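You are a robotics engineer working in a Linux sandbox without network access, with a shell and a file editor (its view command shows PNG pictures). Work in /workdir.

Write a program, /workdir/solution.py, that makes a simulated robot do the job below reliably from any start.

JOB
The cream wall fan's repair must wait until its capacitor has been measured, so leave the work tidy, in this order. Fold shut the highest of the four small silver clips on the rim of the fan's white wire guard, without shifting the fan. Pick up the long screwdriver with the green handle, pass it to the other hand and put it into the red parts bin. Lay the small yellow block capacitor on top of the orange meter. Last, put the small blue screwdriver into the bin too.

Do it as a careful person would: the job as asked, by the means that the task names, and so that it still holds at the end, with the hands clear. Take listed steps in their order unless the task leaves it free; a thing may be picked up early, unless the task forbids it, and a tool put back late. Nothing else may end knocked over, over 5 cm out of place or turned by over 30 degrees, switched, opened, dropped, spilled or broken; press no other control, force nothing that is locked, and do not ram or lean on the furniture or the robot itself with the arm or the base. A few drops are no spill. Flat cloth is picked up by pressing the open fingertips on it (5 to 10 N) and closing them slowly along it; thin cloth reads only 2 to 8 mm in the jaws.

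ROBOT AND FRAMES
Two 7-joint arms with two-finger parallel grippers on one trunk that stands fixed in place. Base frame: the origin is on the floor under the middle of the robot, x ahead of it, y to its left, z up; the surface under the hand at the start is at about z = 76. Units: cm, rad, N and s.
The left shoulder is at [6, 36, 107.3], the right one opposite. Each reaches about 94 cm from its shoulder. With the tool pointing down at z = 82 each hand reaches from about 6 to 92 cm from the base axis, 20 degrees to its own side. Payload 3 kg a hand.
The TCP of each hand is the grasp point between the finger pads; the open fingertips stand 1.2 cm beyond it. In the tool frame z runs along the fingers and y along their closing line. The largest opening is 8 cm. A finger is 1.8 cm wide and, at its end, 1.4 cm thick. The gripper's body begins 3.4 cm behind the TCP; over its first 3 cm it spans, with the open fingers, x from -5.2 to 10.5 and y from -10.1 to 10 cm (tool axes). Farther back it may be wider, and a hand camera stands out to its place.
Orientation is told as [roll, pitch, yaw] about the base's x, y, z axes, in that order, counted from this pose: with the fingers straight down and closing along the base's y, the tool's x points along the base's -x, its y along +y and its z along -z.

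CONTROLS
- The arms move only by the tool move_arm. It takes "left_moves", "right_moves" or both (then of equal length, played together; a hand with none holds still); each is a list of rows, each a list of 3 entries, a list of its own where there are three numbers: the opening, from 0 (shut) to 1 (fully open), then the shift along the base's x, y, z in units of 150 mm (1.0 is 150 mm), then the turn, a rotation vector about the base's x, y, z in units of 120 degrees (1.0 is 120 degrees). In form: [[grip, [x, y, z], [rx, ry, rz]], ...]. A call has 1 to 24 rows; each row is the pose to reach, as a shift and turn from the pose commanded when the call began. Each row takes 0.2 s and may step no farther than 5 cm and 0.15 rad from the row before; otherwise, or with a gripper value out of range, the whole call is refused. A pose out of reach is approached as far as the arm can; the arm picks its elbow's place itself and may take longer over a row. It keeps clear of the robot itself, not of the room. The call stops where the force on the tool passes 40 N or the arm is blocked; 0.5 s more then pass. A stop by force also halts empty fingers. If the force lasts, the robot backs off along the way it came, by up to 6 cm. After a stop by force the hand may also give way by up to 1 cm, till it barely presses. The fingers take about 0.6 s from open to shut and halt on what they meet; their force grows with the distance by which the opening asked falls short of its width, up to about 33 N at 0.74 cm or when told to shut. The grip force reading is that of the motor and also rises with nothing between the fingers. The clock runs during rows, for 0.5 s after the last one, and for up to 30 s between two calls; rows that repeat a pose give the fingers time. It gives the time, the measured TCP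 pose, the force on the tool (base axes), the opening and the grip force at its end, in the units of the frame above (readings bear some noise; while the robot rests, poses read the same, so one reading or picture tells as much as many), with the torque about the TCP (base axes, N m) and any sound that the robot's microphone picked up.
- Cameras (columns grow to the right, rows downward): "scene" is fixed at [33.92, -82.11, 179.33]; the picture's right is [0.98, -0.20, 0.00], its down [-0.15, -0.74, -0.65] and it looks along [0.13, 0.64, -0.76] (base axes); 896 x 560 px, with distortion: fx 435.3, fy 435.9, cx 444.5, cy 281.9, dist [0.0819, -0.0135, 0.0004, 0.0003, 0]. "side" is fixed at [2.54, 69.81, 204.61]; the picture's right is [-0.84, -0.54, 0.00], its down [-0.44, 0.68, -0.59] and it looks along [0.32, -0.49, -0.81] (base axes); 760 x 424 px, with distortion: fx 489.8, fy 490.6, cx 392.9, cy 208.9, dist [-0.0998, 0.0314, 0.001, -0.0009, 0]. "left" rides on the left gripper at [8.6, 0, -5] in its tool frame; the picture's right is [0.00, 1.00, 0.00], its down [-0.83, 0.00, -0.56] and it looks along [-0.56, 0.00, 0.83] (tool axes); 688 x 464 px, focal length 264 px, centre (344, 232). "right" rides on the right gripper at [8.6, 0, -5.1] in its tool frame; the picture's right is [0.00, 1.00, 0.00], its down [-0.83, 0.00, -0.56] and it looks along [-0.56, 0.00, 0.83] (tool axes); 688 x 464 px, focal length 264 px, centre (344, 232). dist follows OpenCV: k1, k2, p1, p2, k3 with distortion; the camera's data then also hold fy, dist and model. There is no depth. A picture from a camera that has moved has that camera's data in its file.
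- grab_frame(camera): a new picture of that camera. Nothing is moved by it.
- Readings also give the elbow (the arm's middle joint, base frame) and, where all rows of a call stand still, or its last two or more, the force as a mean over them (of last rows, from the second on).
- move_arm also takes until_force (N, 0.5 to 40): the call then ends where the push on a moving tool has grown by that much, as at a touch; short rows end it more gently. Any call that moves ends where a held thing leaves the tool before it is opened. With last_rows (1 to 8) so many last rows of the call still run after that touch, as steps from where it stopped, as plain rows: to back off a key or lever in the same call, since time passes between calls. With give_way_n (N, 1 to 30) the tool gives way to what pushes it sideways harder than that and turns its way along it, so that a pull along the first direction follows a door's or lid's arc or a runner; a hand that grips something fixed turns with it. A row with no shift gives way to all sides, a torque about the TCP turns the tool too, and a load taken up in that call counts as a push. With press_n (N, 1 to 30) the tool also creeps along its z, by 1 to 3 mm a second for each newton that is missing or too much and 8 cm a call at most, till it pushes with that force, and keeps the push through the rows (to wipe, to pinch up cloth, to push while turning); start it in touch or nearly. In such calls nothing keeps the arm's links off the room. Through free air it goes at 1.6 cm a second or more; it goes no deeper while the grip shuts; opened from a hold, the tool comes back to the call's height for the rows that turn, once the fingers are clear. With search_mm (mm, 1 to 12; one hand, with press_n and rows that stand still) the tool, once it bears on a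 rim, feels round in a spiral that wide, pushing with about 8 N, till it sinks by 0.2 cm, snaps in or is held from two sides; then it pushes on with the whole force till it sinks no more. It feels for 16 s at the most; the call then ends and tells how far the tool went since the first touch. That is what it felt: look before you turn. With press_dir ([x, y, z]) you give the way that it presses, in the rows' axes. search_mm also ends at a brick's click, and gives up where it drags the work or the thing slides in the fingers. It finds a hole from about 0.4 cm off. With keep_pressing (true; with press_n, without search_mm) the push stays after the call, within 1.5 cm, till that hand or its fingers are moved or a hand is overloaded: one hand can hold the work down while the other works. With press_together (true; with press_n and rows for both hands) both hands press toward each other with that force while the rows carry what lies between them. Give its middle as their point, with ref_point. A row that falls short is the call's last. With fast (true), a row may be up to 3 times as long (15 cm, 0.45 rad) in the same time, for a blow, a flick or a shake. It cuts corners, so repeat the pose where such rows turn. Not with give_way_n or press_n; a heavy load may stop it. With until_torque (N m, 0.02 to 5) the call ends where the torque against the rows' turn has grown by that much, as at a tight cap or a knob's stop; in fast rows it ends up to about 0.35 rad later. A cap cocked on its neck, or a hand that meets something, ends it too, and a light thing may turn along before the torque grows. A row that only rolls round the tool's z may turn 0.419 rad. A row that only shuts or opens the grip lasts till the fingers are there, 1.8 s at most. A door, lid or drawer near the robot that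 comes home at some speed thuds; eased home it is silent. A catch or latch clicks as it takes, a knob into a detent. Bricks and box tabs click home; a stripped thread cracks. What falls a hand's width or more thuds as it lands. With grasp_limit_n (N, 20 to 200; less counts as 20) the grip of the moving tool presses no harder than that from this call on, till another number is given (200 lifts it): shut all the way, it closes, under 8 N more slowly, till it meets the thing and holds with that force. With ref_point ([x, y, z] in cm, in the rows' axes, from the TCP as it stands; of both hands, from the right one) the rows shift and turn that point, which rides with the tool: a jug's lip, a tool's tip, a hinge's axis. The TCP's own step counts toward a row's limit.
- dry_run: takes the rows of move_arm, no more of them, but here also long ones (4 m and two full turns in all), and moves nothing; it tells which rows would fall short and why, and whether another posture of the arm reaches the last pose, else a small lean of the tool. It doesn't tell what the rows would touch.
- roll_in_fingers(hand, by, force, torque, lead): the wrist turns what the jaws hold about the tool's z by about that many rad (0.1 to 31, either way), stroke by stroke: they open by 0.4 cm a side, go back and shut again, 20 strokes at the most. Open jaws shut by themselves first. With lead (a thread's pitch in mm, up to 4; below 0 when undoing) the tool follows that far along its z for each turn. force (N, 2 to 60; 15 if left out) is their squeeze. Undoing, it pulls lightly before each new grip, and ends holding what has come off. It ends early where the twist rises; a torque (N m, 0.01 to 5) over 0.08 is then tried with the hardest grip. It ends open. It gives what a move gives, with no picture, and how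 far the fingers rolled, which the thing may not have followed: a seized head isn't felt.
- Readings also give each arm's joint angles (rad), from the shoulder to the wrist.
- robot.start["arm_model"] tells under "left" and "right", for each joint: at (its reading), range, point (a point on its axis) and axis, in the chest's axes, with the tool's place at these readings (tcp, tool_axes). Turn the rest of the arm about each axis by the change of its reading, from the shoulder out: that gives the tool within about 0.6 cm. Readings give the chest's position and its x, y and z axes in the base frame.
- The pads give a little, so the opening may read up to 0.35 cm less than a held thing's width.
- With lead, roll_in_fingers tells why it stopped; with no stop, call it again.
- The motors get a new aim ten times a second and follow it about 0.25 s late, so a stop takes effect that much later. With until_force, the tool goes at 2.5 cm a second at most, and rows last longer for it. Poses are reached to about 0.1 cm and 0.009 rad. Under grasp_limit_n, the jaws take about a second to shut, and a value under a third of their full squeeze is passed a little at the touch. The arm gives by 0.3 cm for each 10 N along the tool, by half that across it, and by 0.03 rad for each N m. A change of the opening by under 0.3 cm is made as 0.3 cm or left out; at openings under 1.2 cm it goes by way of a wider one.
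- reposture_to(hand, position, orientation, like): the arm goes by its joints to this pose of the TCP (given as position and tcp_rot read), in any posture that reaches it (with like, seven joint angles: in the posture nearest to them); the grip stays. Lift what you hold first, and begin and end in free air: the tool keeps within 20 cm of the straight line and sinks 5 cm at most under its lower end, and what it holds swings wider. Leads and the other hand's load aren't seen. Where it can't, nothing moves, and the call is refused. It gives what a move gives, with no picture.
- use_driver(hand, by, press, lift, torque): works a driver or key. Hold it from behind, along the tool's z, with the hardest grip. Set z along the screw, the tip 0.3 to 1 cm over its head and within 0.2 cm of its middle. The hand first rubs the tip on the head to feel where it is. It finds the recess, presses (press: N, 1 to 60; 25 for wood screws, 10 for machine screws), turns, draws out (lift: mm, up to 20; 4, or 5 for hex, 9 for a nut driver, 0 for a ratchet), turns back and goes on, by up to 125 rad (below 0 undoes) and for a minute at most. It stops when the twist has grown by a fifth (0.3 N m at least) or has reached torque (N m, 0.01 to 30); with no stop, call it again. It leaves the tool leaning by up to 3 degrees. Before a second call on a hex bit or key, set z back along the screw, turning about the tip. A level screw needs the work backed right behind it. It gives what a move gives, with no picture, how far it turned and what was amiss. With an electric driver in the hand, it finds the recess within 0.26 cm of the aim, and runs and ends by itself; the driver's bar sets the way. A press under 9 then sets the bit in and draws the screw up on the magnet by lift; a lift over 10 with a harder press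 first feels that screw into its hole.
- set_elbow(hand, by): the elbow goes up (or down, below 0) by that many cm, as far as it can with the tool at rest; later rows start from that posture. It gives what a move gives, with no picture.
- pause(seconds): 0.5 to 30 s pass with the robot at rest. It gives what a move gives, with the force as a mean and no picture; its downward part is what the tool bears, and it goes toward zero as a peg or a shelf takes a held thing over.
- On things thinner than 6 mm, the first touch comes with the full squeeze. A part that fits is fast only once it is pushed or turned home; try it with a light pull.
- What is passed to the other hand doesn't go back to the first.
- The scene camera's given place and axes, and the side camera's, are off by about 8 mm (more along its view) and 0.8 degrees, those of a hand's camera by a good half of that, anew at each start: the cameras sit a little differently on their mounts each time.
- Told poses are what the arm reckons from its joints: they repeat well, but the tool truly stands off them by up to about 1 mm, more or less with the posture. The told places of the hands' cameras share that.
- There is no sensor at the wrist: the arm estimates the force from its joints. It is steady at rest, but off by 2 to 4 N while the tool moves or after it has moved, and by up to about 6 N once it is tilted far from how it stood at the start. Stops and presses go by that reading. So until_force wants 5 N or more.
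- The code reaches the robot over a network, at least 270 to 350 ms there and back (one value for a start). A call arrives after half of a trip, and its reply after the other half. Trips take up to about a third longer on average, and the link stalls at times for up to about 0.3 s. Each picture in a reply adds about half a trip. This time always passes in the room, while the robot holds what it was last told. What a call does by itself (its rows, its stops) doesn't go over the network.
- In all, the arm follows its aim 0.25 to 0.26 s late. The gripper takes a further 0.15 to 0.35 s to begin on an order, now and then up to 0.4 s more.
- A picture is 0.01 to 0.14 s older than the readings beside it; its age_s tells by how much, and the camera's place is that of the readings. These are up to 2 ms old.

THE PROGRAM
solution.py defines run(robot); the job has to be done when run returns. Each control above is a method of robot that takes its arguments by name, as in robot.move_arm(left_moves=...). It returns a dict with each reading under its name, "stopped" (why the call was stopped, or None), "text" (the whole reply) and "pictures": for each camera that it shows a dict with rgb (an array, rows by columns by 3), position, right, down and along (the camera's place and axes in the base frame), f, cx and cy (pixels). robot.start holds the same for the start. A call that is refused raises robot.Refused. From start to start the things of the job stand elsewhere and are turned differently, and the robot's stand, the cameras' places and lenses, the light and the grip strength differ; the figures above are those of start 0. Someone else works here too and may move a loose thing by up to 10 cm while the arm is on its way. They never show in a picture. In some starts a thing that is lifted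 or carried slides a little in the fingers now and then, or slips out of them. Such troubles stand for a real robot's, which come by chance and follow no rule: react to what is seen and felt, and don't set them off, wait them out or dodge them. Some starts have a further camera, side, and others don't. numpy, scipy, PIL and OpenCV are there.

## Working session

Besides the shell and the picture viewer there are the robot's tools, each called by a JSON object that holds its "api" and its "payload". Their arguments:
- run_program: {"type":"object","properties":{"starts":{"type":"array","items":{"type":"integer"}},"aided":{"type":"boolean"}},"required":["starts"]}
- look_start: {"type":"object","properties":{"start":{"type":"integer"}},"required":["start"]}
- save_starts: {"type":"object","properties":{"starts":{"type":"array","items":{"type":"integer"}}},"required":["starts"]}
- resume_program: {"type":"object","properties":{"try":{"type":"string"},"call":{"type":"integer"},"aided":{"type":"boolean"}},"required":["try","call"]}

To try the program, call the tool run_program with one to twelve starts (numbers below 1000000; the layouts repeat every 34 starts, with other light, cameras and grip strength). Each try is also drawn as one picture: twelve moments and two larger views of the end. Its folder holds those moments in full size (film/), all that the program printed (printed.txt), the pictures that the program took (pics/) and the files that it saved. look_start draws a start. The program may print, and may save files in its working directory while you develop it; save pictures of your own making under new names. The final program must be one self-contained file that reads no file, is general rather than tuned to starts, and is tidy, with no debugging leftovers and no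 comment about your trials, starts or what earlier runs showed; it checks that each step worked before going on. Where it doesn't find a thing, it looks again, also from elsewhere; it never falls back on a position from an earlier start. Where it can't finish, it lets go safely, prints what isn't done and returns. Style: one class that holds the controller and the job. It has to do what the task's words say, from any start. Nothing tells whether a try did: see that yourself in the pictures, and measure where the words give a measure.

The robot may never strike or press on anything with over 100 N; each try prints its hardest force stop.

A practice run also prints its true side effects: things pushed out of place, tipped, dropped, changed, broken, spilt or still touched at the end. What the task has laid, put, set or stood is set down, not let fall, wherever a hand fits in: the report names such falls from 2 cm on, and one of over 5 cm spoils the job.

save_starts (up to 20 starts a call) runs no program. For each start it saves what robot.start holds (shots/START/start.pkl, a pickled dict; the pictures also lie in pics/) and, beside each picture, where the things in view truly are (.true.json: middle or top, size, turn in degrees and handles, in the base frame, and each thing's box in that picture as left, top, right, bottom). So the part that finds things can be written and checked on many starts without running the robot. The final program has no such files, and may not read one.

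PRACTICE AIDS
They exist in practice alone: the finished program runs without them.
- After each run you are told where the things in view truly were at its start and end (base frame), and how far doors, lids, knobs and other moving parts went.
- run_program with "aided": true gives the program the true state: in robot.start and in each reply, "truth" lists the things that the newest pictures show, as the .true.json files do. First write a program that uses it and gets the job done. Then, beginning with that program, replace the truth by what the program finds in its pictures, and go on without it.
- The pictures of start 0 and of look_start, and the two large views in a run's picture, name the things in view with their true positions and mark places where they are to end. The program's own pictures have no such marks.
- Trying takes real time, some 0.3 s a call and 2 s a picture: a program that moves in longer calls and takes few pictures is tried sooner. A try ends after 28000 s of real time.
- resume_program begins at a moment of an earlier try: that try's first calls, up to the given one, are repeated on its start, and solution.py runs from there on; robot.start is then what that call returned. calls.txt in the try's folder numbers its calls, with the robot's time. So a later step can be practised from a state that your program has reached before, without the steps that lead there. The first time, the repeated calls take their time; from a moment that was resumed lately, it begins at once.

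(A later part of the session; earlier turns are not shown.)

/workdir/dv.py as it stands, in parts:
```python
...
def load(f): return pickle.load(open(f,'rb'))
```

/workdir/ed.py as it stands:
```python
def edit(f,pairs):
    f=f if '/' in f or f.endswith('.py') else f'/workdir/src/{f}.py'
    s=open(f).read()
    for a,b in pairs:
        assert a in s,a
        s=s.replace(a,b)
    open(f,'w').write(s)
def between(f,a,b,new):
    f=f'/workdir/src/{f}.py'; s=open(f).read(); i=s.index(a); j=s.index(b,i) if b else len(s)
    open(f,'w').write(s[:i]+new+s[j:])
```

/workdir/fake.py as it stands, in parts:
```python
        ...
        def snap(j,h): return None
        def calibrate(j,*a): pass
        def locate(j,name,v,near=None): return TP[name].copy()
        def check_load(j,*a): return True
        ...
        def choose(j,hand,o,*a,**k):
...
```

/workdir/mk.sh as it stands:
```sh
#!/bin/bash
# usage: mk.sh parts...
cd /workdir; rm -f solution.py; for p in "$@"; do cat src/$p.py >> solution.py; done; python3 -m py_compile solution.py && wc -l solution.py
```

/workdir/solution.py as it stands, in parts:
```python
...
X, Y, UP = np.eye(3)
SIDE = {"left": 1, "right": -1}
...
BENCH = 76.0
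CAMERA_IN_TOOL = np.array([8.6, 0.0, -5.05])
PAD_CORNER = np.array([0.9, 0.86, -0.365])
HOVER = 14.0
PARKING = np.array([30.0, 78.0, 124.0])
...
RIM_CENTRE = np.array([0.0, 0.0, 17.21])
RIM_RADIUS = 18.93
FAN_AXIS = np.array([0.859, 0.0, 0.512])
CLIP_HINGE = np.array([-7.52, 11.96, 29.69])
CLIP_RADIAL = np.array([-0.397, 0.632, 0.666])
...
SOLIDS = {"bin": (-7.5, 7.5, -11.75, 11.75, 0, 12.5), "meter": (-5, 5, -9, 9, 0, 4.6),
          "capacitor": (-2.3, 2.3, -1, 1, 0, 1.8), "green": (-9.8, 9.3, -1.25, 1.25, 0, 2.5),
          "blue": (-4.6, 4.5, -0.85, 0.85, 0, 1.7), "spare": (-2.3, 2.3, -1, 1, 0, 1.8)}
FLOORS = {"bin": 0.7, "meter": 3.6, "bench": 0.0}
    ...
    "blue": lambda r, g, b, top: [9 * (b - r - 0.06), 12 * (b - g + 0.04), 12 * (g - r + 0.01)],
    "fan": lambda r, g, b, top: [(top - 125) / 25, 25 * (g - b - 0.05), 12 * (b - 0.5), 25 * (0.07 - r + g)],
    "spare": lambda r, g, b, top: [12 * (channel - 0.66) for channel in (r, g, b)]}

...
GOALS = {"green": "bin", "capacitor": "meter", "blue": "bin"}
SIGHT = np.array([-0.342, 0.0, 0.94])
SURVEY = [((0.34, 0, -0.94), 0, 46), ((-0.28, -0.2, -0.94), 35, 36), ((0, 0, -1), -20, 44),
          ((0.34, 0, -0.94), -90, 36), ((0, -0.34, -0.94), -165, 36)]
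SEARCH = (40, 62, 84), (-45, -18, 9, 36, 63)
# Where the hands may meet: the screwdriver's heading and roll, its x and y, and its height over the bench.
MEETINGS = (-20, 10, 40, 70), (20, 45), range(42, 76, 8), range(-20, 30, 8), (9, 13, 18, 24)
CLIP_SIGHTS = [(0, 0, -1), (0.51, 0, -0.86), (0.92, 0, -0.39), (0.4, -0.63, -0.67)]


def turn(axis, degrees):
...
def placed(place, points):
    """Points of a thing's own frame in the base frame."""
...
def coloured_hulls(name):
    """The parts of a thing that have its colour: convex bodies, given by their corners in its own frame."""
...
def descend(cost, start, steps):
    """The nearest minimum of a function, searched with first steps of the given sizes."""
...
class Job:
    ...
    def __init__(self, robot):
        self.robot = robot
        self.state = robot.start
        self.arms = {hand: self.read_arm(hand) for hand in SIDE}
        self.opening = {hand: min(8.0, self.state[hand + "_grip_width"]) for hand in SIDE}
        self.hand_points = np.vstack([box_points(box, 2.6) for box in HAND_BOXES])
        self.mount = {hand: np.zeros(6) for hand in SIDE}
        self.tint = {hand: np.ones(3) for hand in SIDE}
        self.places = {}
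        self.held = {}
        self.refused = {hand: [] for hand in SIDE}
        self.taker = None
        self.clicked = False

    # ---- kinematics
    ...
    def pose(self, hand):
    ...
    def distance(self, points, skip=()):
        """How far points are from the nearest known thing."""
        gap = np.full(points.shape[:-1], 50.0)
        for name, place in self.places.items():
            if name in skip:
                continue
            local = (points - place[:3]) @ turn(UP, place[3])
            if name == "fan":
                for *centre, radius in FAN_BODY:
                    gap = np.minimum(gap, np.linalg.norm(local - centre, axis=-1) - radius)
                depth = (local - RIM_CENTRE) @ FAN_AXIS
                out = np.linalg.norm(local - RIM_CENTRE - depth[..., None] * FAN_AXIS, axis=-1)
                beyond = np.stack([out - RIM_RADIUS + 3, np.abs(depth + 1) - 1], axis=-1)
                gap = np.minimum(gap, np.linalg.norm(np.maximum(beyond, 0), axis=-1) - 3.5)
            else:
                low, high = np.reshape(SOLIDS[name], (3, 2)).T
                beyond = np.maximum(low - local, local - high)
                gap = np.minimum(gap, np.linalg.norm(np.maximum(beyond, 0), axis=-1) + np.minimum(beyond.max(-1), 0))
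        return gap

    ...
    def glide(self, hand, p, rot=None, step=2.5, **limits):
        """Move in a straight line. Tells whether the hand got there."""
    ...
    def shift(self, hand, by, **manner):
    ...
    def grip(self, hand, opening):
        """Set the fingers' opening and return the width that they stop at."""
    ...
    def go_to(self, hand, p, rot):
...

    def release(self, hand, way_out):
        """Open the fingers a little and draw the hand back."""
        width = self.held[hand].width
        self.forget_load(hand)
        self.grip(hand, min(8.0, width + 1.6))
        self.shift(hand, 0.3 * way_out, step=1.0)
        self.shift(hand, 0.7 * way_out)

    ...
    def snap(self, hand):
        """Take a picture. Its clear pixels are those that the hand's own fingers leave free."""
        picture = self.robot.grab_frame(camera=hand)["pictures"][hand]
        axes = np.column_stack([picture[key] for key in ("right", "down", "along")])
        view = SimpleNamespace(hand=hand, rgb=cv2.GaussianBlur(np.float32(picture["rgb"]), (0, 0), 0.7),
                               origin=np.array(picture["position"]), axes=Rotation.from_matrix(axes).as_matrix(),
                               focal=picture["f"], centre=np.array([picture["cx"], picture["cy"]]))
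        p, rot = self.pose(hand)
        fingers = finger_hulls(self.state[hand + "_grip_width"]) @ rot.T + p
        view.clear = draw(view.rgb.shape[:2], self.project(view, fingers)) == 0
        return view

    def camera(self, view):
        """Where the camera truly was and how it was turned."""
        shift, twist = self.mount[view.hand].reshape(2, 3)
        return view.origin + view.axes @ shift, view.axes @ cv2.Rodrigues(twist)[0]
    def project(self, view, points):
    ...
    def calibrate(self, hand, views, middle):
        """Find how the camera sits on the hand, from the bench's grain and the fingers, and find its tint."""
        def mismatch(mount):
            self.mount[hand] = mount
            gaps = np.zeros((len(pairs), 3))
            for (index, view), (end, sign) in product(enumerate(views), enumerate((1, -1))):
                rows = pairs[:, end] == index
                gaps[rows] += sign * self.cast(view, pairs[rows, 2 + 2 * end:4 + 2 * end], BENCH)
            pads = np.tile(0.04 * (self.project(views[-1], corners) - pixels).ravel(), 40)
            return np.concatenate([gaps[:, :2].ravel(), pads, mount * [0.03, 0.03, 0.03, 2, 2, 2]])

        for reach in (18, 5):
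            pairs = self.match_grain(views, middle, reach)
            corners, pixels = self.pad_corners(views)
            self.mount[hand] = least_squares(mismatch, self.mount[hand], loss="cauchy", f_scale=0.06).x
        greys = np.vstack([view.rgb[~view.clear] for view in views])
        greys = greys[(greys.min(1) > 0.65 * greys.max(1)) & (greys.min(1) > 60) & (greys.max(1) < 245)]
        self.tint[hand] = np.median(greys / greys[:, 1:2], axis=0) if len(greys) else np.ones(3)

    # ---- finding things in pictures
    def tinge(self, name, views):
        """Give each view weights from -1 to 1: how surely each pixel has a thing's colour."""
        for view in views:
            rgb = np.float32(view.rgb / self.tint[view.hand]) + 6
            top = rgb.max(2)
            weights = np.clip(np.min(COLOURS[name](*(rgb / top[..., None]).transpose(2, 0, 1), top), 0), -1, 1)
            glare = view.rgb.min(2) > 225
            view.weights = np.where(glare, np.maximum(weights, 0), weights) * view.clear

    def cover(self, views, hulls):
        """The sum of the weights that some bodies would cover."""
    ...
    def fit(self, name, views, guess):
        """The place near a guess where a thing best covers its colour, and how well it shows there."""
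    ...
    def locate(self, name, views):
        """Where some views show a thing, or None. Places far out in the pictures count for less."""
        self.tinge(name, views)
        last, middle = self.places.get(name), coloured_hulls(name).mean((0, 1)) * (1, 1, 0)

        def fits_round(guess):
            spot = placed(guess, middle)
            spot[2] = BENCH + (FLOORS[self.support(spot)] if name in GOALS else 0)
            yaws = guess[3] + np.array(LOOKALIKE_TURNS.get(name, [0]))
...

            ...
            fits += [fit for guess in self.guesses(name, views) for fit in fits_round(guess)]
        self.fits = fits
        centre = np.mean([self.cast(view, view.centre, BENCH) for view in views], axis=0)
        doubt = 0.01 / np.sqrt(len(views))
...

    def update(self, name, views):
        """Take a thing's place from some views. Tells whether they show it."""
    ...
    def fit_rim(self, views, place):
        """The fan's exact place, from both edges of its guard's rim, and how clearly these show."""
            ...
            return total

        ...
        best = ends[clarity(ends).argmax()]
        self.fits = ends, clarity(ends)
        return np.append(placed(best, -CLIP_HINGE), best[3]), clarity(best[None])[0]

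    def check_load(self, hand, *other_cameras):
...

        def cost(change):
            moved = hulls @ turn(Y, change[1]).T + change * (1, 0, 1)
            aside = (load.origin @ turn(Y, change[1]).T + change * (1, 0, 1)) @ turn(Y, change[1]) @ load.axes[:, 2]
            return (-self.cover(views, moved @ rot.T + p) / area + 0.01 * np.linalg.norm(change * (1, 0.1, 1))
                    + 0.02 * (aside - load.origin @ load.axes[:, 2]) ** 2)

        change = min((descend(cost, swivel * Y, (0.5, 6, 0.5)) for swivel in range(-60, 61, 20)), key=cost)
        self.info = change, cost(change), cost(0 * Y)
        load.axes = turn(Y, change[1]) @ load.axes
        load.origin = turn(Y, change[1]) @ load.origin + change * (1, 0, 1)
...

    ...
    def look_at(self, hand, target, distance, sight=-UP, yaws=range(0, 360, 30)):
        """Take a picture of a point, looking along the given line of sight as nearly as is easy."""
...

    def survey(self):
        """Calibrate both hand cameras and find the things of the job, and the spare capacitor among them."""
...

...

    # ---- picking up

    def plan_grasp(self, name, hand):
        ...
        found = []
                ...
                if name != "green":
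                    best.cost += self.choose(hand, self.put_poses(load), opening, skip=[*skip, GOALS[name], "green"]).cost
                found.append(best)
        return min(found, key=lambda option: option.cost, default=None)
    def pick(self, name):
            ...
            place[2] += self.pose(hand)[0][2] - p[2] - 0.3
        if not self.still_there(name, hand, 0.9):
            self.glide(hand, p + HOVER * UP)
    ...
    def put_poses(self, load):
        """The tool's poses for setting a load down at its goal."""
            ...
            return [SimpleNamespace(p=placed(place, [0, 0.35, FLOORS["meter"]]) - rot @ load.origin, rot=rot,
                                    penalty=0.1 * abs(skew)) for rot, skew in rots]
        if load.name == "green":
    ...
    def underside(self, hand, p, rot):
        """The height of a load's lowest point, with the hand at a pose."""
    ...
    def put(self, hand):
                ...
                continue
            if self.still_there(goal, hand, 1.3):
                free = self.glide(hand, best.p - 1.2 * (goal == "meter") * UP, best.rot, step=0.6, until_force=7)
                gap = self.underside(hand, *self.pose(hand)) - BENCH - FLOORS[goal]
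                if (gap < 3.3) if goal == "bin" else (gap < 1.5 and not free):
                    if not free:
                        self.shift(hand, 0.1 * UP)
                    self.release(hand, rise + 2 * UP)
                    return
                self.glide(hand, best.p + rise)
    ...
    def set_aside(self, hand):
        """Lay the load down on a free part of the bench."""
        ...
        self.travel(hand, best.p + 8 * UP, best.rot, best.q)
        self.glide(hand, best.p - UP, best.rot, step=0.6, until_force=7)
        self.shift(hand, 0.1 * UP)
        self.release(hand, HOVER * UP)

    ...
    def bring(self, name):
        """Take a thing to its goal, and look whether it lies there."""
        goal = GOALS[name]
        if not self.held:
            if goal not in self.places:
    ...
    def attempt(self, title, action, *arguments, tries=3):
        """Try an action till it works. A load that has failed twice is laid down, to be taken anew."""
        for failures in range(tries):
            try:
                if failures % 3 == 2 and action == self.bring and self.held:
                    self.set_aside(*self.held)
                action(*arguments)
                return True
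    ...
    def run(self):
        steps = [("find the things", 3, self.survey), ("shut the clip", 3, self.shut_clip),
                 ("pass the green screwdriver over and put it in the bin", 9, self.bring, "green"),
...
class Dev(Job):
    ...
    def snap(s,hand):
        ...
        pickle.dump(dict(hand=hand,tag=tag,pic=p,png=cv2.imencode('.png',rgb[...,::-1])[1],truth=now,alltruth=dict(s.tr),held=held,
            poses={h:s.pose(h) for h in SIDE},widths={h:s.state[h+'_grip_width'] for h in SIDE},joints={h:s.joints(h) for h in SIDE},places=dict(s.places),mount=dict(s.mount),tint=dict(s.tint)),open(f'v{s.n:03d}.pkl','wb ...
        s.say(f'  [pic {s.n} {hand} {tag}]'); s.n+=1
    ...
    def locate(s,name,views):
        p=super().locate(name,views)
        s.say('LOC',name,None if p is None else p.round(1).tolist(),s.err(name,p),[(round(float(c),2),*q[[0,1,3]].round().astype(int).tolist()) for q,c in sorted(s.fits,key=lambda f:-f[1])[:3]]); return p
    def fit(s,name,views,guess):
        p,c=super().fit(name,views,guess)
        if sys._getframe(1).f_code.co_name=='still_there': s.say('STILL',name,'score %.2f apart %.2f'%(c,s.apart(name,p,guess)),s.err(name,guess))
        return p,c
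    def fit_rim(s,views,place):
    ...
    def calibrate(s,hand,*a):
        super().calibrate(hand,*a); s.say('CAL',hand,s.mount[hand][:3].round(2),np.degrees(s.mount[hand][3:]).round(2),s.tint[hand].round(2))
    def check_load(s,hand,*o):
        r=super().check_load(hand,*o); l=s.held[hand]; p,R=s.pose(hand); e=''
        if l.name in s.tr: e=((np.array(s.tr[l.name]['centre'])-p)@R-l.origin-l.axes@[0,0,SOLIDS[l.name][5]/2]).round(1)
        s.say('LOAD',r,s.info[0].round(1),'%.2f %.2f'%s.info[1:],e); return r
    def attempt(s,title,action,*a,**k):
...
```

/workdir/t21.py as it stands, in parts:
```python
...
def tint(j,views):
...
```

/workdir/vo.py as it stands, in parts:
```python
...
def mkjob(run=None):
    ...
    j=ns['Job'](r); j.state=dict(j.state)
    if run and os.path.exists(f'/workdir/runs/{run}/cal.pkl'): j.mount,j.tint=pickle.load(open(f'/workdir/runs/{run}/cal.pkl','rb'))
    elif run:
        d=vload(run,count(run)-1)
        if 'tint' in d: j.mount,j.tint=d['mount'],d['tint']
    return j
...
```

View /workdir/v/a.png

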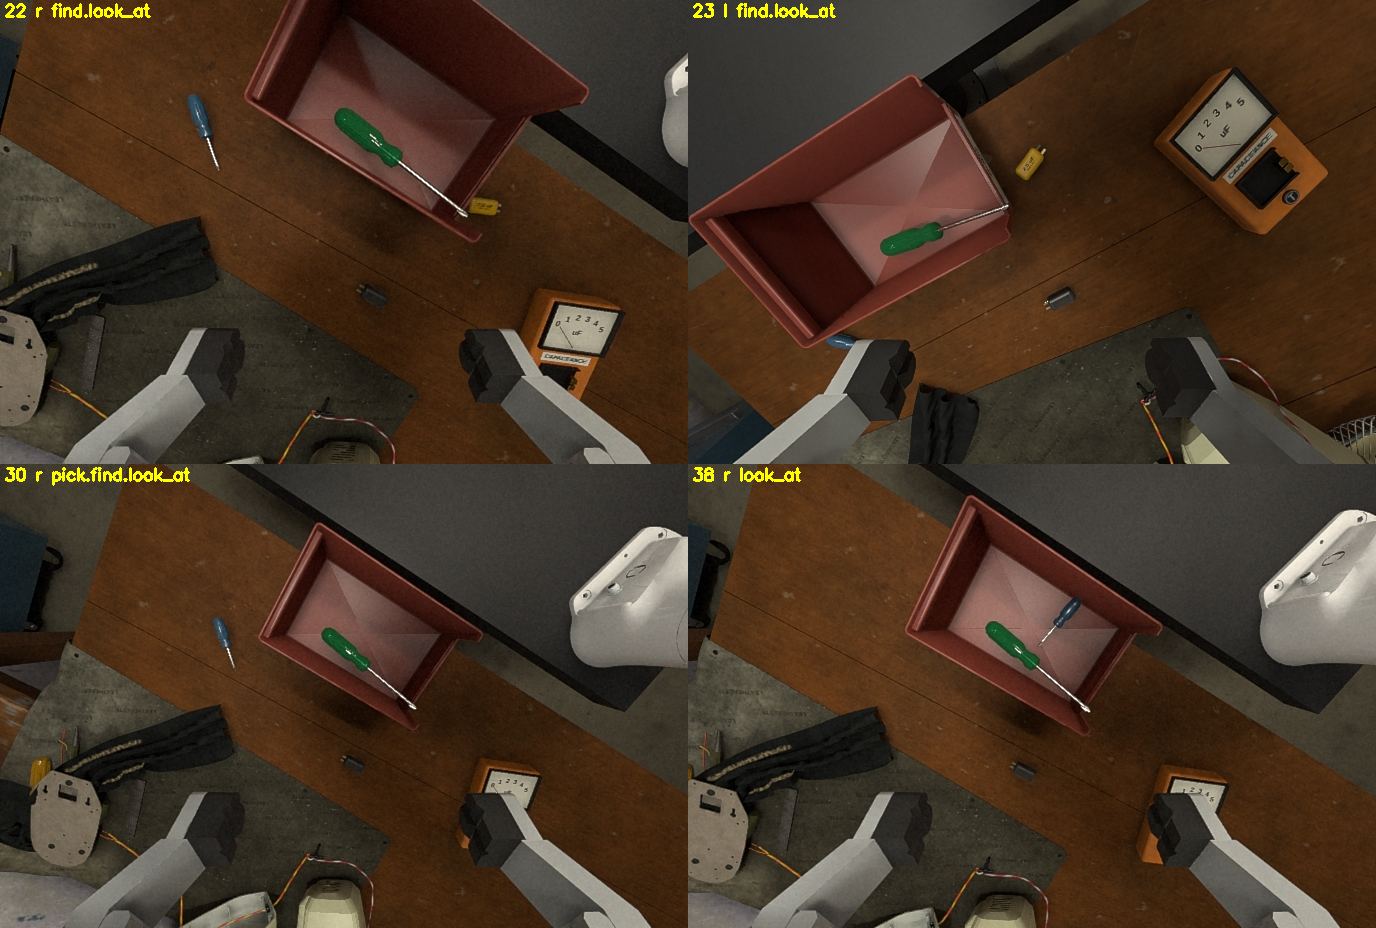

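```bash
cd /workdir && cp -r src src_v2 && cat > e1.py <<'E'
from ed import *
edit('head',[
('''    "fan": lambda r, g, b, top: [(top - 125) / 25, 25 * (g - b - 0.05), 12 * (b - 0.5), 25 * (0.07 - r + g)],
''','''    "fan": lambda r, g, b, top: [np.maximum(25 * (g - b - 0.05), (top - 240) / 15), (top - 125) / 25,
                                 12 * (b - 0.5), 25 * (0.07 - r + g)],
'''),
('''SIGHT = np.array([-0.342, 0.0, 0.94])
SURVEY''','''
# Looks, as (line of sight, the left hand's yaw, distance): over the whole bench, and at its front part.
OVERVIEW = [((0.5, 0, -0.86), 0, 66), ((0.2, 0, -0.98), -165, 60)]
SURVEY'''),
('''SEARCH = (40, 62, 84), (-45, -18, 9, 36, 63)
''','''# The y at which the left and the right hand look for the fan, and the x and y at which lost things are sought.
LOOKOUTS = [(20, -20), (45, 5), (30, -40), (60, -5)]
SEARCH = (40, 62, 84), (-45, -18, 9, 36, 63)
CLIP_SIGHTS = [(0, 0, -1), (0.51, 0, -0.86), (0.92, 0, -0.39), (0.4, -0.63, -0.67)]
'''),
('''(9, 13, 18, 24)
CLIP_SIGHTS = [(0, 0, -1), (0.51, 0, -0.86), (0.92, 0, -0.39), (0.4, -0.63, -0.67)]
''','''(9, 13, 18, 24)
'''),
('''CAMERA_IN_TOOL = np.array([8.6, 0.0, -5.05])
''','''CAMERA_IN_TOOL = np.array([8.6, 0.0, -5.05])
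SIGHT = np.array([-0.342, 0.0, 0.94])
'''),
('''RIM_RADIUS = 18.93
''','''RIM_RADIUS = 18.93
FAN_HEIGHT = 35.0
'''),
])
edit('geom',[
('''        self.tint = {hand: np.ones(3) for hand in SIDE}
''','''        self.tints = {hand: [np.ones(3)] for hand in SIDE}
        self.lookouts = iter(LOOKOUTS)
        self.overviews = []
'''),
('''        self.taker = None
''','''        self.taker = None
        self.setbacks = 0
'''),
('''        """How far points are from the nearest known thing."""
        gap = np.full(points.shape[:-1], 50.0)
''','''        """How far points are from the nearest thing. A fan that has not been found may be anywhere."""
        gap = np.full(points.shape[:-1], 50.0) if "fan" in self.places else points[..., 2] - BENCH - FAN_HEIGHT
'''),
])
edit('cam',[
('''        """Take a picture. Its clear pixels are those that the hand's own fingers leave free."""''',
 '''        """Take a picture. Its clear pixels are those beside the fingers, whose grey gives the camera's tint."""'''),
('''self.project(view, fingers)) == 0
''','''self.project(view, fingers)) == 0
        greys = view.rgb[~view.clear]
        greys = greys[(greys.min(1) > 0.65 * greys.max(1)) & (greys.min(1) > 60) & (greys.max(1) < 245)]
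        if len(greys) > 200:
            self.tints[hand].append(np.median(greys / greys[:, 1:2], axis=0))
'''),
(''' and the fingers, and find its tint."""''',''' and the fingers."""'''),
('''        greys = np.vstack([view.rgb[~view.clear] for view in views])
        greys = greys[(greys.min(1) > 0.65 * greys.max(1)) & (greys.min(1) > 60) & (greys.max(1) < 245)]
        self.tint[hand] = np.median(greys / greys[:, 1:2], axis=0) if len(greys) else np.ones(3)
''',''),
])
edit('vis',[
('view.rgb / self.tint[view.hand])','view.rgb / np.median(self.tints[view.hand], axis=0))'),
('        self.fits = fits\n',''),
('        self.fits = ends, clarity(ends)\n',''),
('''            moved = hulls @ turn(Y, change[1]).T + change * (1, 0, 1)
            aside = (load.origin @ turn(Y, change[1]).T + change * (1, 0, 1)) @ turn(Y, change[1]) @ load.axes[:, 2]
            return (-self.cover(views, moved @ rot.T + p) / area + 0.01 * np.linalg.norm(change * (1, 0.1, 1))
                    + 0.02 * (aside - load.origin @ load.axes[:, 2]) ** 2)
''','''            swivel, slide = turn(Y, change[1]), change * (1, 0, 1)
            unlikely = 0.01 * np.linalg.norm(change * (1, 0.1, 1)) + 0.02 * (slide @ swivel @ load.axes[:, 2]) ** 2
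            return unlikely - self.cover(views, (hulls @ swivel.T + slide) @ rot.T + p) / area
'''),
('        self.info = change, cost(change), cost(0 * Y)\n',''),
('descend(cost, swivel * Y, (0.5, 6, 0.5)) for swivel in','descend(cost, angle * Y, (0.5, 6, 0.5)) for angle in'),
])
edit('motion',[
('''    def release(self, hand, way_out):''','''    def lower(self, hand, p, rot):
        """Let a load down, slowly near the pose where it should touch. Tells whether it did touch."""
        touched = not (self.glide(hand, p + 0.8 * UP, rot, step=0.6, until_force=9)
                       and self.glide(hand, p - 1.2 * UP, rot, step=0.15, until_force=7))
        if touched:
            self.shift(hand, 0.1 * UP)
        return touched

    def release(self, hand, way_out):'''),
])
between('steps','    def survey(self):','    # ---- picking up','''    def look_round(self, hand, target, looks):
        """The pictures of a point from those of the given looks that the hand can take."""
        views, side = [], SIDE[hand]
        for sight, yaw, distance in looks:
            with suppress(RuntimeError):
                views.append(self.look_at(hand, target, distance, np.multiply(sight, (1, side, 1)), [yaw * side]))
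        return views

    def find_fan(self):
        """Look over the bench from high up, from ever new lookouts, till the pictures show the fan."""
        self.places.pop("fan", None)
        for lookout in self.lookouts:
            for hand, y in zip(SIDE, lookout):
                self.overviews += self.look_round(hand, np.array([80, y, BENCH]), OVERVIEW)
            if self.overviews and self.update("fan", self.overviews):
                return
        raise RuntimeError("the fan is nowhere to be seen")

    def survey(self):
        """Calibrate both hand cameras and find the things of the job, and the spare capacitor among them."""
        views = [self.snap(hand) for hand in SIDE]
        if "fan" not in self.places:
            self.find_fan()
        for hand in ("right", "left"):
            middle = np.array([43.0, 20.0 * SIDE[hand], BENCH])
            own = self.look_round(hand, middle, SURVEY)
            if len(own) < 3:
                raise RuntimeError(f"the {hand} camera could not be calibrated")
            self.calibrate(hand, own, middle)
            views += own
        for name in SOLIDS:
            self.update(name, views)

    def find(self, name, hand=None):
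        """Look straight down at a thing: where it is expected, and then all over the bench."""
        expected, loads = self.places.get(name, np.zeros(4))[:2], len(self.held)
        spots = sorted(product(*SEARCH), key=lambda spot: np.linalg.norm(spot - expected))
        if name in self.places:
            spots.insert(0, self.middle(name)[:2])
        for _ in range(len(spots) + 4):
            if not spots or len(self.held) < loads:
                break
            spot = spots.pop(0)
            with suppress(RuntimeError):
                view = self.look_at(hand or ("left" if spot[1] > 5 else "right"), np.append(spot, BENCH),
                                    46 if name == "bin" else 36)
                if self.update(name, [view]):
                    if np.linalg.norm(self.middle(name)[:2] - spot) < (3 if name == "bin" else 12):
                        return
                    spots.insert(0, self.middle(name)[:2])
        raise RuntimeError(f"the {name} was not found")

    def still_there(self, name, hand):
        """Look from where the hand is. Tells whether a thing still shows where it was thought to be."""
        view, hulls = self.snap(hand), coloured_hulls(name)
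        self.tinge(name, [view])
        place, score = self.fit(name, [view], self.places[name])
        before = placed(self.places[name], hulls)
        rays = before - self.camera(view)[0]
        across = np.linalg.norm(np.cross(placed(place, hulls) - before, rays), axis=-1) / np.linalg.norm(rays, axis=-1)
        return score > 0.3 and across.max() < (1.0 if name in GOALS else 1.3)

    # ---- the clip

    def find_rim(self, hand):
        """Take the fan's exact place from close looks at the rim of its guard."""
        if "fan" not in self.places:
            self.find_fan()
        place, views = self.places["fan"], []
        for sight in CLIP_SIGHTS:
            with suppress(RuntimeError):
                views.append(self.look_at(hand, placed(place, CLIP_HINGE), 20, turn(UP, place[3]) @ sight))
        place, clarity = self.fit_rim(views, place) if len(views) > 2 else (place, 0)
        if clarity < 0.7:
            del self.places["fan"]
            raise RuntimeError("the guard's rim did not show clearly")
        self.places["fan"] = place
        return place

    def shut_clip(self):
        """Draw the shut fingertips across the rim, so that they fold the clip over till it clicks."""
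        hand = "left"
        place = self.find_rim(hand)
        axis, radial = np.array([FAN_AXIS, CLIP_RADIAL]) @ turn(UP, place[3]).T
        rot = np.column_stack([-axis, np.cross(radial, axis), -radial])

        def tips_at(lead, height):
            return placed(place, CLIP_HINGE) + (lead - 0.9) * axis + (height + 1.2) * radial

        self.grip(hand, 0)
        self.go_to(hand, tips_at(-1.9, 9), rot)
        self.clicked, height = False, 0.7
        for _ in range(3):
            free = self.glide(hand, tips_at(-1.9, height), rot, step=0.5, until_force=8)
            for lead in (0.85, 1.05, 1.25):
                if free and not self.clicked:
                    free = self.glide(hand, tips_at(lead, height), rot, step=0.25, until_force=8)
            self.shift(hand, 0.6 * (radial - axis), step=0.3)
            self.glide(hand, tips_at(-1.9, 3), rot, step=1.0)
            if self.clicked:
                break
            height += -0.3 if free else 0.25
        self.glide(hand, tips_at(-1.9, 9), rot)
        if not self.clicked:
            raise RuntimeError("the clip did not click shut")

''')
edit('steps',[
('self.still_there(name, hand, 0.9)','self.still_there(name, hand)'),
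('''                    best.cost += self.choose(hand, self.put_poses(load), opening, skip=[*skip, GOALS[name], "green"]).cost
''','''                    ends = self.put_poses(load)
                    best.cost += self.choose(hand, ends, opening, skip=[*skip, GOALS[name], "green"]).cost
'''),
('penalty=0.1 * abs(skew)) for rot','penalty=0.2 * abs(skew)) for rot'),
('''            if self.still_there(goal, hand, 1.3):
                free = self.glide(hand, best.p - 1.2 * (goal == "meter") * UP, best.rot, step=0.6, until_force=7)
                gap = self.underside(hand, *self.pose(hand)) - BENCH - FLOORS[goal]
                if (gap < 3.3) if goal == "bin" else (gap < 1.5 and not free):
                    if not free:
                        self.shift(hand, 0.1 * UP)
                    self.release(hand, rise + 2 * UP)
''','''            if self.still_there(goal, hand):
                if goal == "meter":
                    allowed = 1.5 if self.lower(hand, best.p, best.rot) else -np.inf
                else:
                    allowed = 3.3
                    if not self.glide(hand, best.p, best.rot, step=0.5, until_force=7):
                        self.shift(hand, 0.1 * UP)
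                if self.underside(hand, *self.pose(hand)) - BENCH - FLOORS[goal] < allowed:
                    self.release(hand, rise + 2 * UP)
'''),
('''        self.glide(hand, best.p - UP, best.rot, step=0.6, until_force=7)
        self.shift(hand, 0.1 * UP)
''','''        self.lower(hand, best.p, best.rot)
'''),
('''        """Take a thing to its goal, and look whether it lies there."""
        goal = GOALS[name]
''','''        """Take a thing to its goal, and look whether it lies there. A load that fails twice is taken anew."""
        goal = GOALS[name]
        self.setbacks = self.setbacks + 1 if self.held else 0
        if self.setbacks > 1:
            self.set_aside(*self.held)
'''),
('''        """Try an action till it works. A load that has failed twice is laid down, to be taken anew."""
        for failures in range(tries):
            try:
                if failures % 3 == 2 and action == self.bring and self.held:
                    self.set_aside(*self.held)
''','''        """Try an action a few times. Tells whether it worked."""
        for _ in range(tries):
            try:
'''),
('("shut the clip", 3,','("shut the clip", 4,'),
])
edit('dev',[
("tint=dict(s.tint))","tints={h:list(t) for h,t in s.tints.items()})"),
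("        p=super().locate(name,views)\n","        s.fits=[]; p=super().locate(name,views)\n"),
("        p,c=super().fit(name,views,guess)\n","        p,c=super().fit(name,views,guess); s.fits.append((p,c))\n"),
("s.tint[hand].round(2)","np.median(s.tints[hand],0).round(2)"),
("        r=super().check_load(hand,*o); l=s.held[hand];","        l=s.held[hand]; o0,a0=l.origin.copy(),l.axes.copy(); r=super().check_load(hand,*o); M=l.axes@a0.T;"),
("s.info[0].round(1),'%.2f %.2f'%s.info[1:],e","(l.origin-M@o0).round(1),round(np.degrees(np.arctan2(M[0,2],M[0,0]))),e"),
])
edit('vo.py',[
("j.mount,j.tint=pickle.load(open(f'/workdir/runs/{run}/cal.pkl','rb'))","j.mount,t=pickle.load(open(f'/workdir/runs/{run}/cal.pkl','rb')); j.tints={h:[t[h]]*50 for h in t}"),
("        if 'tint' in d: j.mount,j.tint=d['mount'],d['tint']","        if 'tint' in d: j.mount=d['mount']; j.tints={h:[t]*50 for h,t in d['tint'].items()}\n        if 'tints' in d: j.mount,j.tints=d['mount'],d['tints']"),
])
E
python3 e1.py && ./mk.sh head geom motion cam vis steps dev && awk 'length>120' solution.py | head -3 | cut -c1-140; cat fake.py | head -70; cat fk.sh
```

```text
1152 solution.py
NAMES={'green screwdriver':'green','odds bin':'bin','old capacitor':'capacitor','capacitor meter':'meter','small blue screwdriver':'blue','n
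            if f.f_code.co_name not in('<listcomp>','attempt','follow','command','bring','<genexpr>'): tags.append(f.f_code.co_name)
        pickle.dump(dict(hand=hand,tag=tag,pic=p,png=cv2.imencode('.png',rgb[...,::-1])[1],truth=now,alltruth=dict(s.tr),held=held,
from offl import *
import copy,io,contextlib
from scipy.spatial.transform import Rotation
def sim(ns,s,verbose=False):
    TD=ns['TOOL_DOWN']
    class R:
        class Refused(Exception): pass
        def __init__(r): r.start=pickle.load(open(f'shots/{s}/start.pkl','rb')); r.st={k:v for k,v in r.start.items()}; r.st['stopped']=None; r.st['text']='click'; r.minroom=99
        def setq(r,h,q):
            t,Q,_,_=r.j.chain(h,q[None]); r.st=dict(r.st); r.st[h+'_joint angles']=q.tolist(); r.st[h+'_position']=t[0].tolist(); r.st[h+'_tcp_rot']=Rotation.from_matrix(Q[0]@TD).as_euler('xyz').tolist()
        def reposture_to(r,hand,position,orientation,like):
            r.setq(hand,np.array(like)); r.st['stopped']=None; return r.st
        def move_arm(r,left_moves=None,right_moves=None,**k):
            h='left' if left_moves else 'right'; row=(left_moves or right_moves)[-1]; p,Q=r.j.pose(h)
            q,c=r.j.solve(h,(p+np.array(row[1])*15)[None],(Rotation.from_rotvec(np.array(row[2])*np.radians(120)).as_matrix()@Q)[None],r.j.joints(h))
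            if not np.isfinite(c[0]): print('UNREACH',h,p)
            r.setq(h,q[0]); r.st[h+'_grip_width']=max(row[0]*8,1.0); r.st['stopped']=None
            if k.get('until_force')==7 and r.j.held[h].name=='capacitor': r.st['stopped']='force'
            return r.st
    class J(ns['Job']):
        def snap(j,h): return None
        def calibrate(j,*a): pass
        def locate(j,name,v,near=None): return TP[name].copy()
        def check_load(j,*a): return True
        def confirm(j,*a): pass
        def plan_grasp(j,name,hand):
            g=super().plan_grasp(name,hand)
            if sys._getframe(1).f_code.co_name!='pick' or not np.isfinite(g.cost): return g
            e=Rotation.from_matrix(ns['turn'](ns['UP'],-j.places[name][3])@g.rot@TD).as_euler('ZYX',degrees=True)
            print(name[:3],hand[0],e[:2].round(),'cost %.1f'%g.cost,end=' | '); return g
        def choose(j,hand,o,*a,**k):
            b=super().choose(hand,o,*a,**k)
            if sys._getframe(1).f_code.co_name=='put': print('put %.1f'%b.cost,end=' | ')
            if sys._getframe(2).f_code.co_name=='shut_clip': print('v%.1f'%b.cost,end=' ')
            return b
        def release(j,hand,w):
            if hand=='right' and len(j.held)==2:
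                p,Q=j.pose(hand); d=Q@j.held[hand].axes[:,0]; print('HO',p.round(),'hd %.0f'%np.degrees(np.arctan2(d[1],d[0])),end=' | ')
            super().release(hand,w)
    TP=true_places(truths(s)); r=R(); r.j=J(r); t=time.time(); print(s,end=': '); r.j.run(); print('   %.1fs'%(time.time()-t))
if __name__=='__main__':
    ns=build(['head','geom','motion','steps'])
    for s in [int(a) for a in sys.argv[1:]] or range(34): sim(ns,s)
#!/bin/bash
A=(); B=(); i=0; for s in "$@"; do if (( i%2 )); then B+=($s); else A+=($s); fi; i=$((i+1)); done
OMP_NUM_THREADS=1 python3 fake.py ${A[@]} > /tmp/f1.txt & OMP_NUM_THREADS=1 python3 fake.py ${B[@]} > /tmp/f2.txt; wait
cat /tmp/f1.txt /tmp/f2.txt | tr -d '\n' | sed 's/\([0-9]\)s\([0-9]*:\)/\1s\n\2/g' | cut -c1-330 | sort -n
```

{"api": "run_program", "payload": {"starts": [8,18,22,33,6,7], "aided": true}}

```text
start 8: the program ran to its end; ended at 360 s after 140 calls; force stops 0; side effects: none; picture: runs/023_start8/film.png
truly, at the start (base frame, cm): upper loop-side guard clip middle [88.3, 42.6, 106.0], turned to 80.0 degrees (shut 0.0, open 80.0); green screwdriver middle [93.2, -10.3, 77.4], turned 11.0 degrees; odds bin middle [46.3, -1.7, 82.2], turned 8.0 degrees; old capacitor middle [39.2, 26.7, 76.9], turned -167.0 degrees; capacitor meter middle [41.1, 37.4, 78.3], turned 68.0 degrees; small blue screwdriver middle [40.5, -33.2, 76.8], turned 21.0 degrees; meter test key middle [47.8, 34.7, 79.8], slid to -0.0 (shut 0.0, open 0.2)
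truly, at the end (base frame, cm): upper loop-side guard clip middle [89.3, 42.9, 106.3], turned to 0.1 degrees (shut 0.0, open 80.0); green screwdriver middle [46.4, -2.1, 77.6], turned -82.0 degrees; odds bin middle [46.3, -1.7, 82.2], turned 8.0 degrees; old capacitor middle [40.6, 37.6, 80.8], turned -113.0 degrees; capacitor meter middle [41.1, 37.4, 78.3], turned 68.0 degrees; small blue screwdriver middle [44.7, -4.2, 77.8], turned 15.0 degrees
truly, parts that move: upper loop-side guard clip turns from 0 (shut) to 80 (open) degrees: 80 at the start, 0.1 to 80 on the way, 0.1 at the end; meter test key slides from 0 (shut) to 2 (open) mm: -0 at the start, -0 to -0 on the way, -0 at the end; fan head turns from 0 (shut) to 35 (open) degrees: 0.1 at the start, 0.1 to 0.1 on the way, 0.1 at the end; meter needle turns from 0 (shut) to 90 (open) degrees: 0 at the start, 0 to 0 on the way, 0 at the end; fan rotor turns from 0 (shut) to 360 (open) degrees: -0 at the start, -0 to -0 on the way, -0 at the end; fan tilt joint turns from 0 (shut) to 25 (open) degrees: -0 at the start, -0 to -0 on the way, -0 at the end; upper neck-side guard clip turns from 0 (shut) to 80 (open) degrees: 80 at the start, 80 to 80 on the way, 80 at the end; lower neck-side guard clip turns from 0 (shut) to 80 (open) degrees: 80 at the start, 80 to 80 on the way, 80 at the end
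All done.

start 18: the program ran to its end; ended at 395 s after 149 calls; force stops 0; side effects: none; picture: runs/023_start18/film.png
truly, at the start (base frame, cm): upper loop-side guard clip middle [78.3, 22.6, 106.0], turned to 80.0 degrees (shut 0.0, open 80.0); green screwdriver middle [83.2, -30.3, 77.4], turned 11.0 degrees; odds bin middle [34.8, -19.5, 82.2], turned -178.0 degrees; old capacitor middle [25.6, -3.2, 76.9], turned -167.0 degrees; capacitor meter middle [35.5, 26.7, 78.3], turned 90.0 degrees; small blue screwdriver middle [33.4, -42.9, 76.8], turned -84.0 degrees
truly, at the end (base frame, cm): green screwdriver middle [35.7, -19.1, 77.6], turned -84.0 degrees; odds bin middle [34.8, -19.5, 82.2], turned -178.0 degrees; old capacitor middle [35.2, 26.5, 80.5], turned -89.0 degrees; capacitor meter middle [35.5, 26.7, 78.3], turned 90.0 degrees; small blue screwdriver middle [34.8, -16.3, 79.2], turned 8.0 degrees
truly, parts that move: upper loop-side guard clip turns from 0 (shut) to 80 (open) degrees: 80 at the start, 0.1 to 80 on the way, 0.1 at the end; fan head turns from 0 (shut) to 35 (open) degrees: 0.1 at the start, 0.1 to 0.1 on the way, 0.1 at the end; meter test key slides from 0 (shut) to 2 (open) mm: -0 at the start, -0 to -0 on the way, -0 at the end; meter needle turns from 0 (shut) to 90 (open) degrees: 0 at the start, 0 to 0 on the way, 0 at the end; fan rotor turns from 0 (shut) to 360 (open) degrees: -0 at the start, -0.1 to -0 on the way, -0.1 at the end; fan tilt joint turns from 0 (shut) to 25 (open) degrees: -0 at the start, -0 to -0 on the way, -0 at the end; upper neck-side guard clip turns from 0 (shut) to 80 (open) degrees: 80 at the start, 80 to 80 on the way, 80 at the end; fan speed knob turns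 from 0 (shut) to 135 (open) degrees: 0 at the start, 0 to 0 on the way, 0 at the end
All done.

start 22: the program ran to its end; ended at 375 s after 139 calls; force stops 0; side effects: none; picture: runs/023_start22/film.png
truly, at the start (base frame, cm): upper loop-side guard clip middle [83.3, 32.6, 106.0], turned to 80.0 degrees (shut 0.0, open 80.0); green screwdriver middle [88.2, -20.3, 77.4], turned 11.0 degrees; odds bin middle [42.7, -17.9, 82.2], turned 122.0 degrees; old capacitor middle [43.0, -1.8, 76.9], turned 170.0 degrees; capacitor meter middle [45.8, 37.3, 78.3], turned -3.0 degrees; small blue screwdriver middle [31.7, -41.2, 76.8], turned -158.0 degrees; meter test key middle [45.4, 30.1, 79.8], slid to -0.0 (shut 0.0, open 0.2)
truly, at the end (base frame, cm): upper loop-side guard clip middle [84.2, 32.9, 106.3], turned to 0.1 degrees (shut 0.0, open 80.0); green screwdriver middle [43.0, -17.9, 77.6], turned 32.0 degrees; odds bin middle [42.7, -17.9, 82.2], turned 122.0 degrees; old capacitor middle [45.6, 37.6, 80.5], turned 177.0 degrees; capacitor meter middle [45.8, 37.3, 78.3], turned -3.0 degrees; small blue screwdriver middle [45.0, -17.0, 78.7], turned -54.0 degrees
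truly, parts that move: upper loop-side guard clip turns from 0 (shut) to 80 (open) degrees: 80 at the start, 0.1 to 80 on the way, 0.1 at the end; meter test key slides from 0 (shut) to 2 (open) mm: -0 at the start, -0 to -0 on the way, -0 at the end; pliers handle turns from 0 (shut) to 32 (open) degrees: 0.2 at the start, 0.2 to 0.2 on the way, 0.2 at the end; fan head turns from 0 (shut) to 35 (open) degrees: 0.1 at the start, 0.1 to 0.1 on the way, 0.1 at the end; fan rotor turns from 0 (shut) to 360 (open) degrees: -0 at the start, -0 to -0 on the way, -0 at the end; fan tilt joint turns from 0 (shut) to 25 (open) degrees: -0 at the start, -0 to -0 on the way, -0 at the end; lower loop-side guard clip turns from 0 (shut) to 80 (open) degrees: 80 at the start, 80 to 80 on the way, 80 at the end; meter needle turns from 0 (shut) to 90 (open) degrees: 0 at the start, 0 to 0 on the way, 0 at the end
All done.

start 33: the program ran to its end; ended at 399 s after 155 calls; force stops 0; side effects: none; picture: runs/023_start33/film.png
truly, at the start (base frame, cm): upper loop-side guard clip middle [93.3, 37.7, 106.0], turned to 80.0 degrees (shut 0.0, open 80.0); green screwdriver middle [98.2, -15.2, 77.4], turned 11.0 degrees; odds bin middle [46.5, -5.9, 82.2], turned 166.0 degrees; old capacitor middle [52.4, 16.3, 76.9], turned -114.0 degrees; capacitor meter middle [63.7, 27.0, 78.3], turned -166.0 degrees; small blue screwdriver middle [39.5, -28.4, 76.8], turned 90.0 degrees
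truly, at the end (base frame, cm): green screwdriver middle [46.4, -6.2, 77.6], turned -103.0 degrees; odds bin middle [46.5, -5.9, 82.2], turned 166.0 degrees; old capacitor middle [63.9, 26.8, 80.5], turned -165.0 degrees; capacitor meter middle [63.7, 27.0, 78.3], turned -166.0 degrees; small blue screwdriver middle [44.8, -2.8, 78.2], turned -32.0 degrees
truly, parts that move: upper loop-side guard clip turns from 0 (shut) to 80 (open) degrees: 80 at the start, 0.1 to 80 on the way, 0.1 at the end; meter test key slides from 0 (shut) to 2 (open) mm: -0 at the start, -0 to -0 on the way, -0 at the end; meter needle turns from 0 (shut) to 90 (open) degrees: 0 at the start, 0 to 0 on the way, 0 at the end; fan head turns from 0 (shut) to 35 (open) degrees: 0.1 at the start, 0.1 to 0.1 on the way, 0.1 at the end; fan rotor turns from 0 (shut) to 360 (open) degrees: -0 at the start, -0.1 to -0 on the way, -0.1 at the end; fan tilt joint turns from 0 (shut) to 25 (open) degrees: -0 at the start, -0 to -0 on the way, -0 at the end; upper neck-side guard clip turns from 0 (shut) to 80 (open) degrees: 80 at the start, 80 to 80 on the way, 80 at the end; fan speed knob turns from 0 (shut) to 135 (open) degrees: 0 at the start, 0 to 0 on the way, 0 at the end
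Trying to lay the capacitor on the meter: the capacitor left the left hand.
All done.

start 6: the program ran to its end; ended at 372 s after 146 calls; force stops 0; side effects: none; picture: runs/023_start6/film.png
truly, at the start (base frame, cm): upper loop-side guard clip middle [88.3, 32.7, 106.0], turned to 80.0 degrees (shut 0.0, open 80.0); green screwdriver middle [93.2, -20.2, 77.4], turned 11.0 degrees; odds bin middle [42.6, -7.5, 82.2], turned 177.0 degrees; old capacitor middle [58.7, -12.6, 76.9], turned -57.0 degrees; capacitor meter middle [46.6, 21.9, 78.3], turned 146.0 degrees; small blue screwdriver middle [36.6, -38.9, 76.8], turned 29.0 degrees; meter test key middle [50.6, 27.9, 79.8], slid to -0.0 (shut 0.0, open 0.2)
truly, at the end (base frame, cm): upper loop-side guard clip middle [89.2, 32.9, 106.3], turned to 0.1 degrees (shut 0.0, open 80.0); green screwdriver middle [42.6, -7.0, 77.6], turned -92.0 degrees; odds bin middle [42.6, -7.5, 82.2], turned 177.0 degrees; old capacitor middle [46.5, 21.5, 80.5], turned -34.0 degrees; capacitor meter middle [46.6, 21.9, 78.3], turned 146.0 degrees; small blue screwdriver middle [40.8, -4.4, 78.3], turned -5.0 degrees
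truly, parts that move: upper loop-side guard clip turns from 0 (shut) to 80 (open) degrees: 80 at the start, 0.1 to 80 on the way, 0.1 at the end; meter test key slides from 0 (shut) to 2 (open) mm: -0 at the start, -0 to -0 on the way, -0 at the end; fan head turns from 0 (shut) to 35 (open) degrees: 0.1 at the start, 0.1 to 0.1 on the way, 0.1 at the end; meter needle turns from 0 (shut) to 90 (open) degrees: 0 at the start, 0 to 0 on the way, 0 at the end; fan rotor turns from 0 (shut) to 360 (open) degrees: -0 at the start, -0.1 to -0 on the way, -0.1 at the end; fan tilt joint turns from 0 (shut) to 25 (open) degrees: -0 at the start, -0 to -0 on the way, -0 at the end; upper neck-side guard clip turns from 0 (shut) to 80 (open) degrees: 80 at the start, 80 to 80 on the way, 80 at the end; fan speed knob turns from 0 (shut) to 135 (open) degrees: 0 at the start, 0 to 0 on the way, 0 at the end
All done.

start 7: the program ran to its end; ended at 367 s after 141 calls; force stops 0; side effects: none; picture: runs/023_start7/film.png
truly, at the start (base frame, cm): upper loop-side guard clip middle [73.3, 32.7, 106.0], turned to 80.0 degrees (shut 0.0, open 80.0); green screwdriver middle [78.2, -20.2, 77.4], turned 11.0 degrees; odds bin middle [31.8, -18.2, 82.2], turned 101.0 degrees; old capacitor middle [23.9, 4.7, 76.9], turned 72.0 degrees; capacitor meter middle [41.6, 31.0, 78.3], turned 64.0 degrees; small blue screwdriver middle [37.9, -44.6, 76.8], turned 143.0 degrees
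truly, at the end (base frame, cm): upper loop-side guard clip middle [74.2, 32.9, 106.3], turned to 0.1 degrees (shut 0.0, open 80.0); green screwdriver middle [31.4, -18.3, 77.6], turned 9.0 degrees; odds bin middle [31.8, -18.2, 82.2], turned 100.0 degrees; old capacitor middle [41.2, 30.8, 80.5], turned -116.0 degrees; capacitor meter middle [41.6, 31.0, 78.3], turned 64.0 degrees; small blue screwdriver middle [34.6, -19.8, 77.8], turned 108.0 degrees
truly, parts that move: upper loop-side guard clip turns from 0 (shut) to 80 (open) degrees: 80 at the start, 0.1 to 80 on the way, 0.1 at the end; fan head turns from 0 (shut) to 35 (open) degrees: 0.1 at the start, 0.1 to 0.1 on the way, 0.1 at the end; fan rotor turns from 0 (shut) to 360 (open) degrees: -0 at the start, -0.1 to -0 on the way, -0.1 at the end; fan tilt joint turns from 0 (shut) to 25 (open) degrees: -0 at the start, -0 to -0 on the way, -0 at the end; pliers handle turns from 0 (shut) to 32 (open) degrees: 0.2 at the start, 0.2 to 0.2 on the way, 0.2 at the end; meter test key slides from 0 (shut) to 2 (open) mm: -0 at the start, -0 to -0 on the way, -0 at the end; meter needle turns from 0 (shut) to 90 (open) degrees: 0 at the start, 0 to 0 on the way, 0 at the end; upper neck-side guard clip turns from 0 (shut) to 80 (open) degrees: 80 at the start, 80 to 80 on the way, 80 at the end
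All done.
```

```bash
cd /workdir && cat > sm.sh <<'E'
#!/bin/bash
# summary of dev logs of one run number
for r in runs/$1_start*; do echo "== $(basename $r) $(grep -m1 '^LOC fan' $r/log.txt | sed 's/.*err//; s/BIG//' | cut -c1-80) $(grep '^RIM' $r/log.txt | sed 's/.*clarity//' | tr '\n' ' ') sweeps:$(grep -c 'shut_clip.glide' $r/log.txt)"
grep -E "^(PRINT T|PRINT N|REFUSED)|BIG|None|blocked|passes|40 N|thud" $r/log.txt | grep -v "^LOC fan" | cut -c1-${2:-150}; done
E
chmod +x sm.sh; ./sm.sh 023
```

```text
== 023_start18  [0.37, -0.33, 0.0, -0.88] [(0.74, 92, 16, 29), (0.36, 79, -12, 236), (0.24, 72,  1.33 [ 0.01  0.03 -0.06]  sweeps:7
LOC blue [33.3, -42.2, 76.0, 276.5] err [-0.11, 0.65, 0.0, 0.55] BIG [(0.88, 33, -42, 277), (0.72, 33, -38, 456)]
STILL blue score 0.84 apart 2.18 err [-0.11, 0.65, 0.0, 0.55] BIG
LOC blue [35.4, -16.0, 76.7, 10.4] err [0.63, 0.29, 0.3, 2.35] BIG [(0.65, 35, -16, 10), (0.65, 35, -16, 9), (0.58, 31, -17, 190)]
== 023_start22  [0.13, -0.5, 0.0, -1.54] [(0.63, 97, 25, 29), (0.36, 74, 28, 122), (0.19, 77, 2  1.09 [-0.11 -0.1   0.2 ]  sweeps:4
== 023_start33  [0.89, 0.1, 0.0, -1.94]  [(0.72, 107, 31, 28), (0.49, 86, 35, 116), (0.3, 96, 2  1.07 [-0.    0.09 -0.12]  sweeps:4
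LOC bin [46.4, -6.6, 76.0, 167.2] err [-0.06, -0.65, 0.0, 1.22] BIG [(1.02, 46, -7, 167), (1.0, 47, -6, 167), (0.92, 46, -8, 347)]
LOC spare [64.9, 9.9, 76.0, 84.5] err [-0.05, 0.02, 0.0, -5.5] BIG [(0.86, 65, 10, 84), (0.12, 81, 0, 91), (0.09, 81, 0, 91)]
STILL bin score 0.79 apart 0.94 err [-0.06, -0.65, 0.0, 1.22] BIG
PRINT Trying to lay the capacitor on the meter: the capacitor left the left hand.
== 023_start6  [0.74, -0.07, 0.0, -2.09]  [(0.68, 102, 26, 28), (0.53, 103, 11, 302), (0.42, 8  1.07 [-0.09  0.02  0.04]  sweeps:4
REFUSED reposture_to right it found no way there; nothing moved [30.0, -78.0, 124.0]
== 023_start7  [0.33, -0.41, 0.0, -0.67] [(0.75, 87, 26, 30), (0.3, 66, 15, 203), (0.25, 76, -  1.10 [-0.08  0.04  0.  ]  sweeps:4
== 023_start8  [0.04, -0.3, 0.0, 0.27] [(0.64, 102, 36, 31), (0.44, 80, 39, 116), (0.32, 84, -  1.08 [-0.09 -0.01  0.08]  sweeps:4
```

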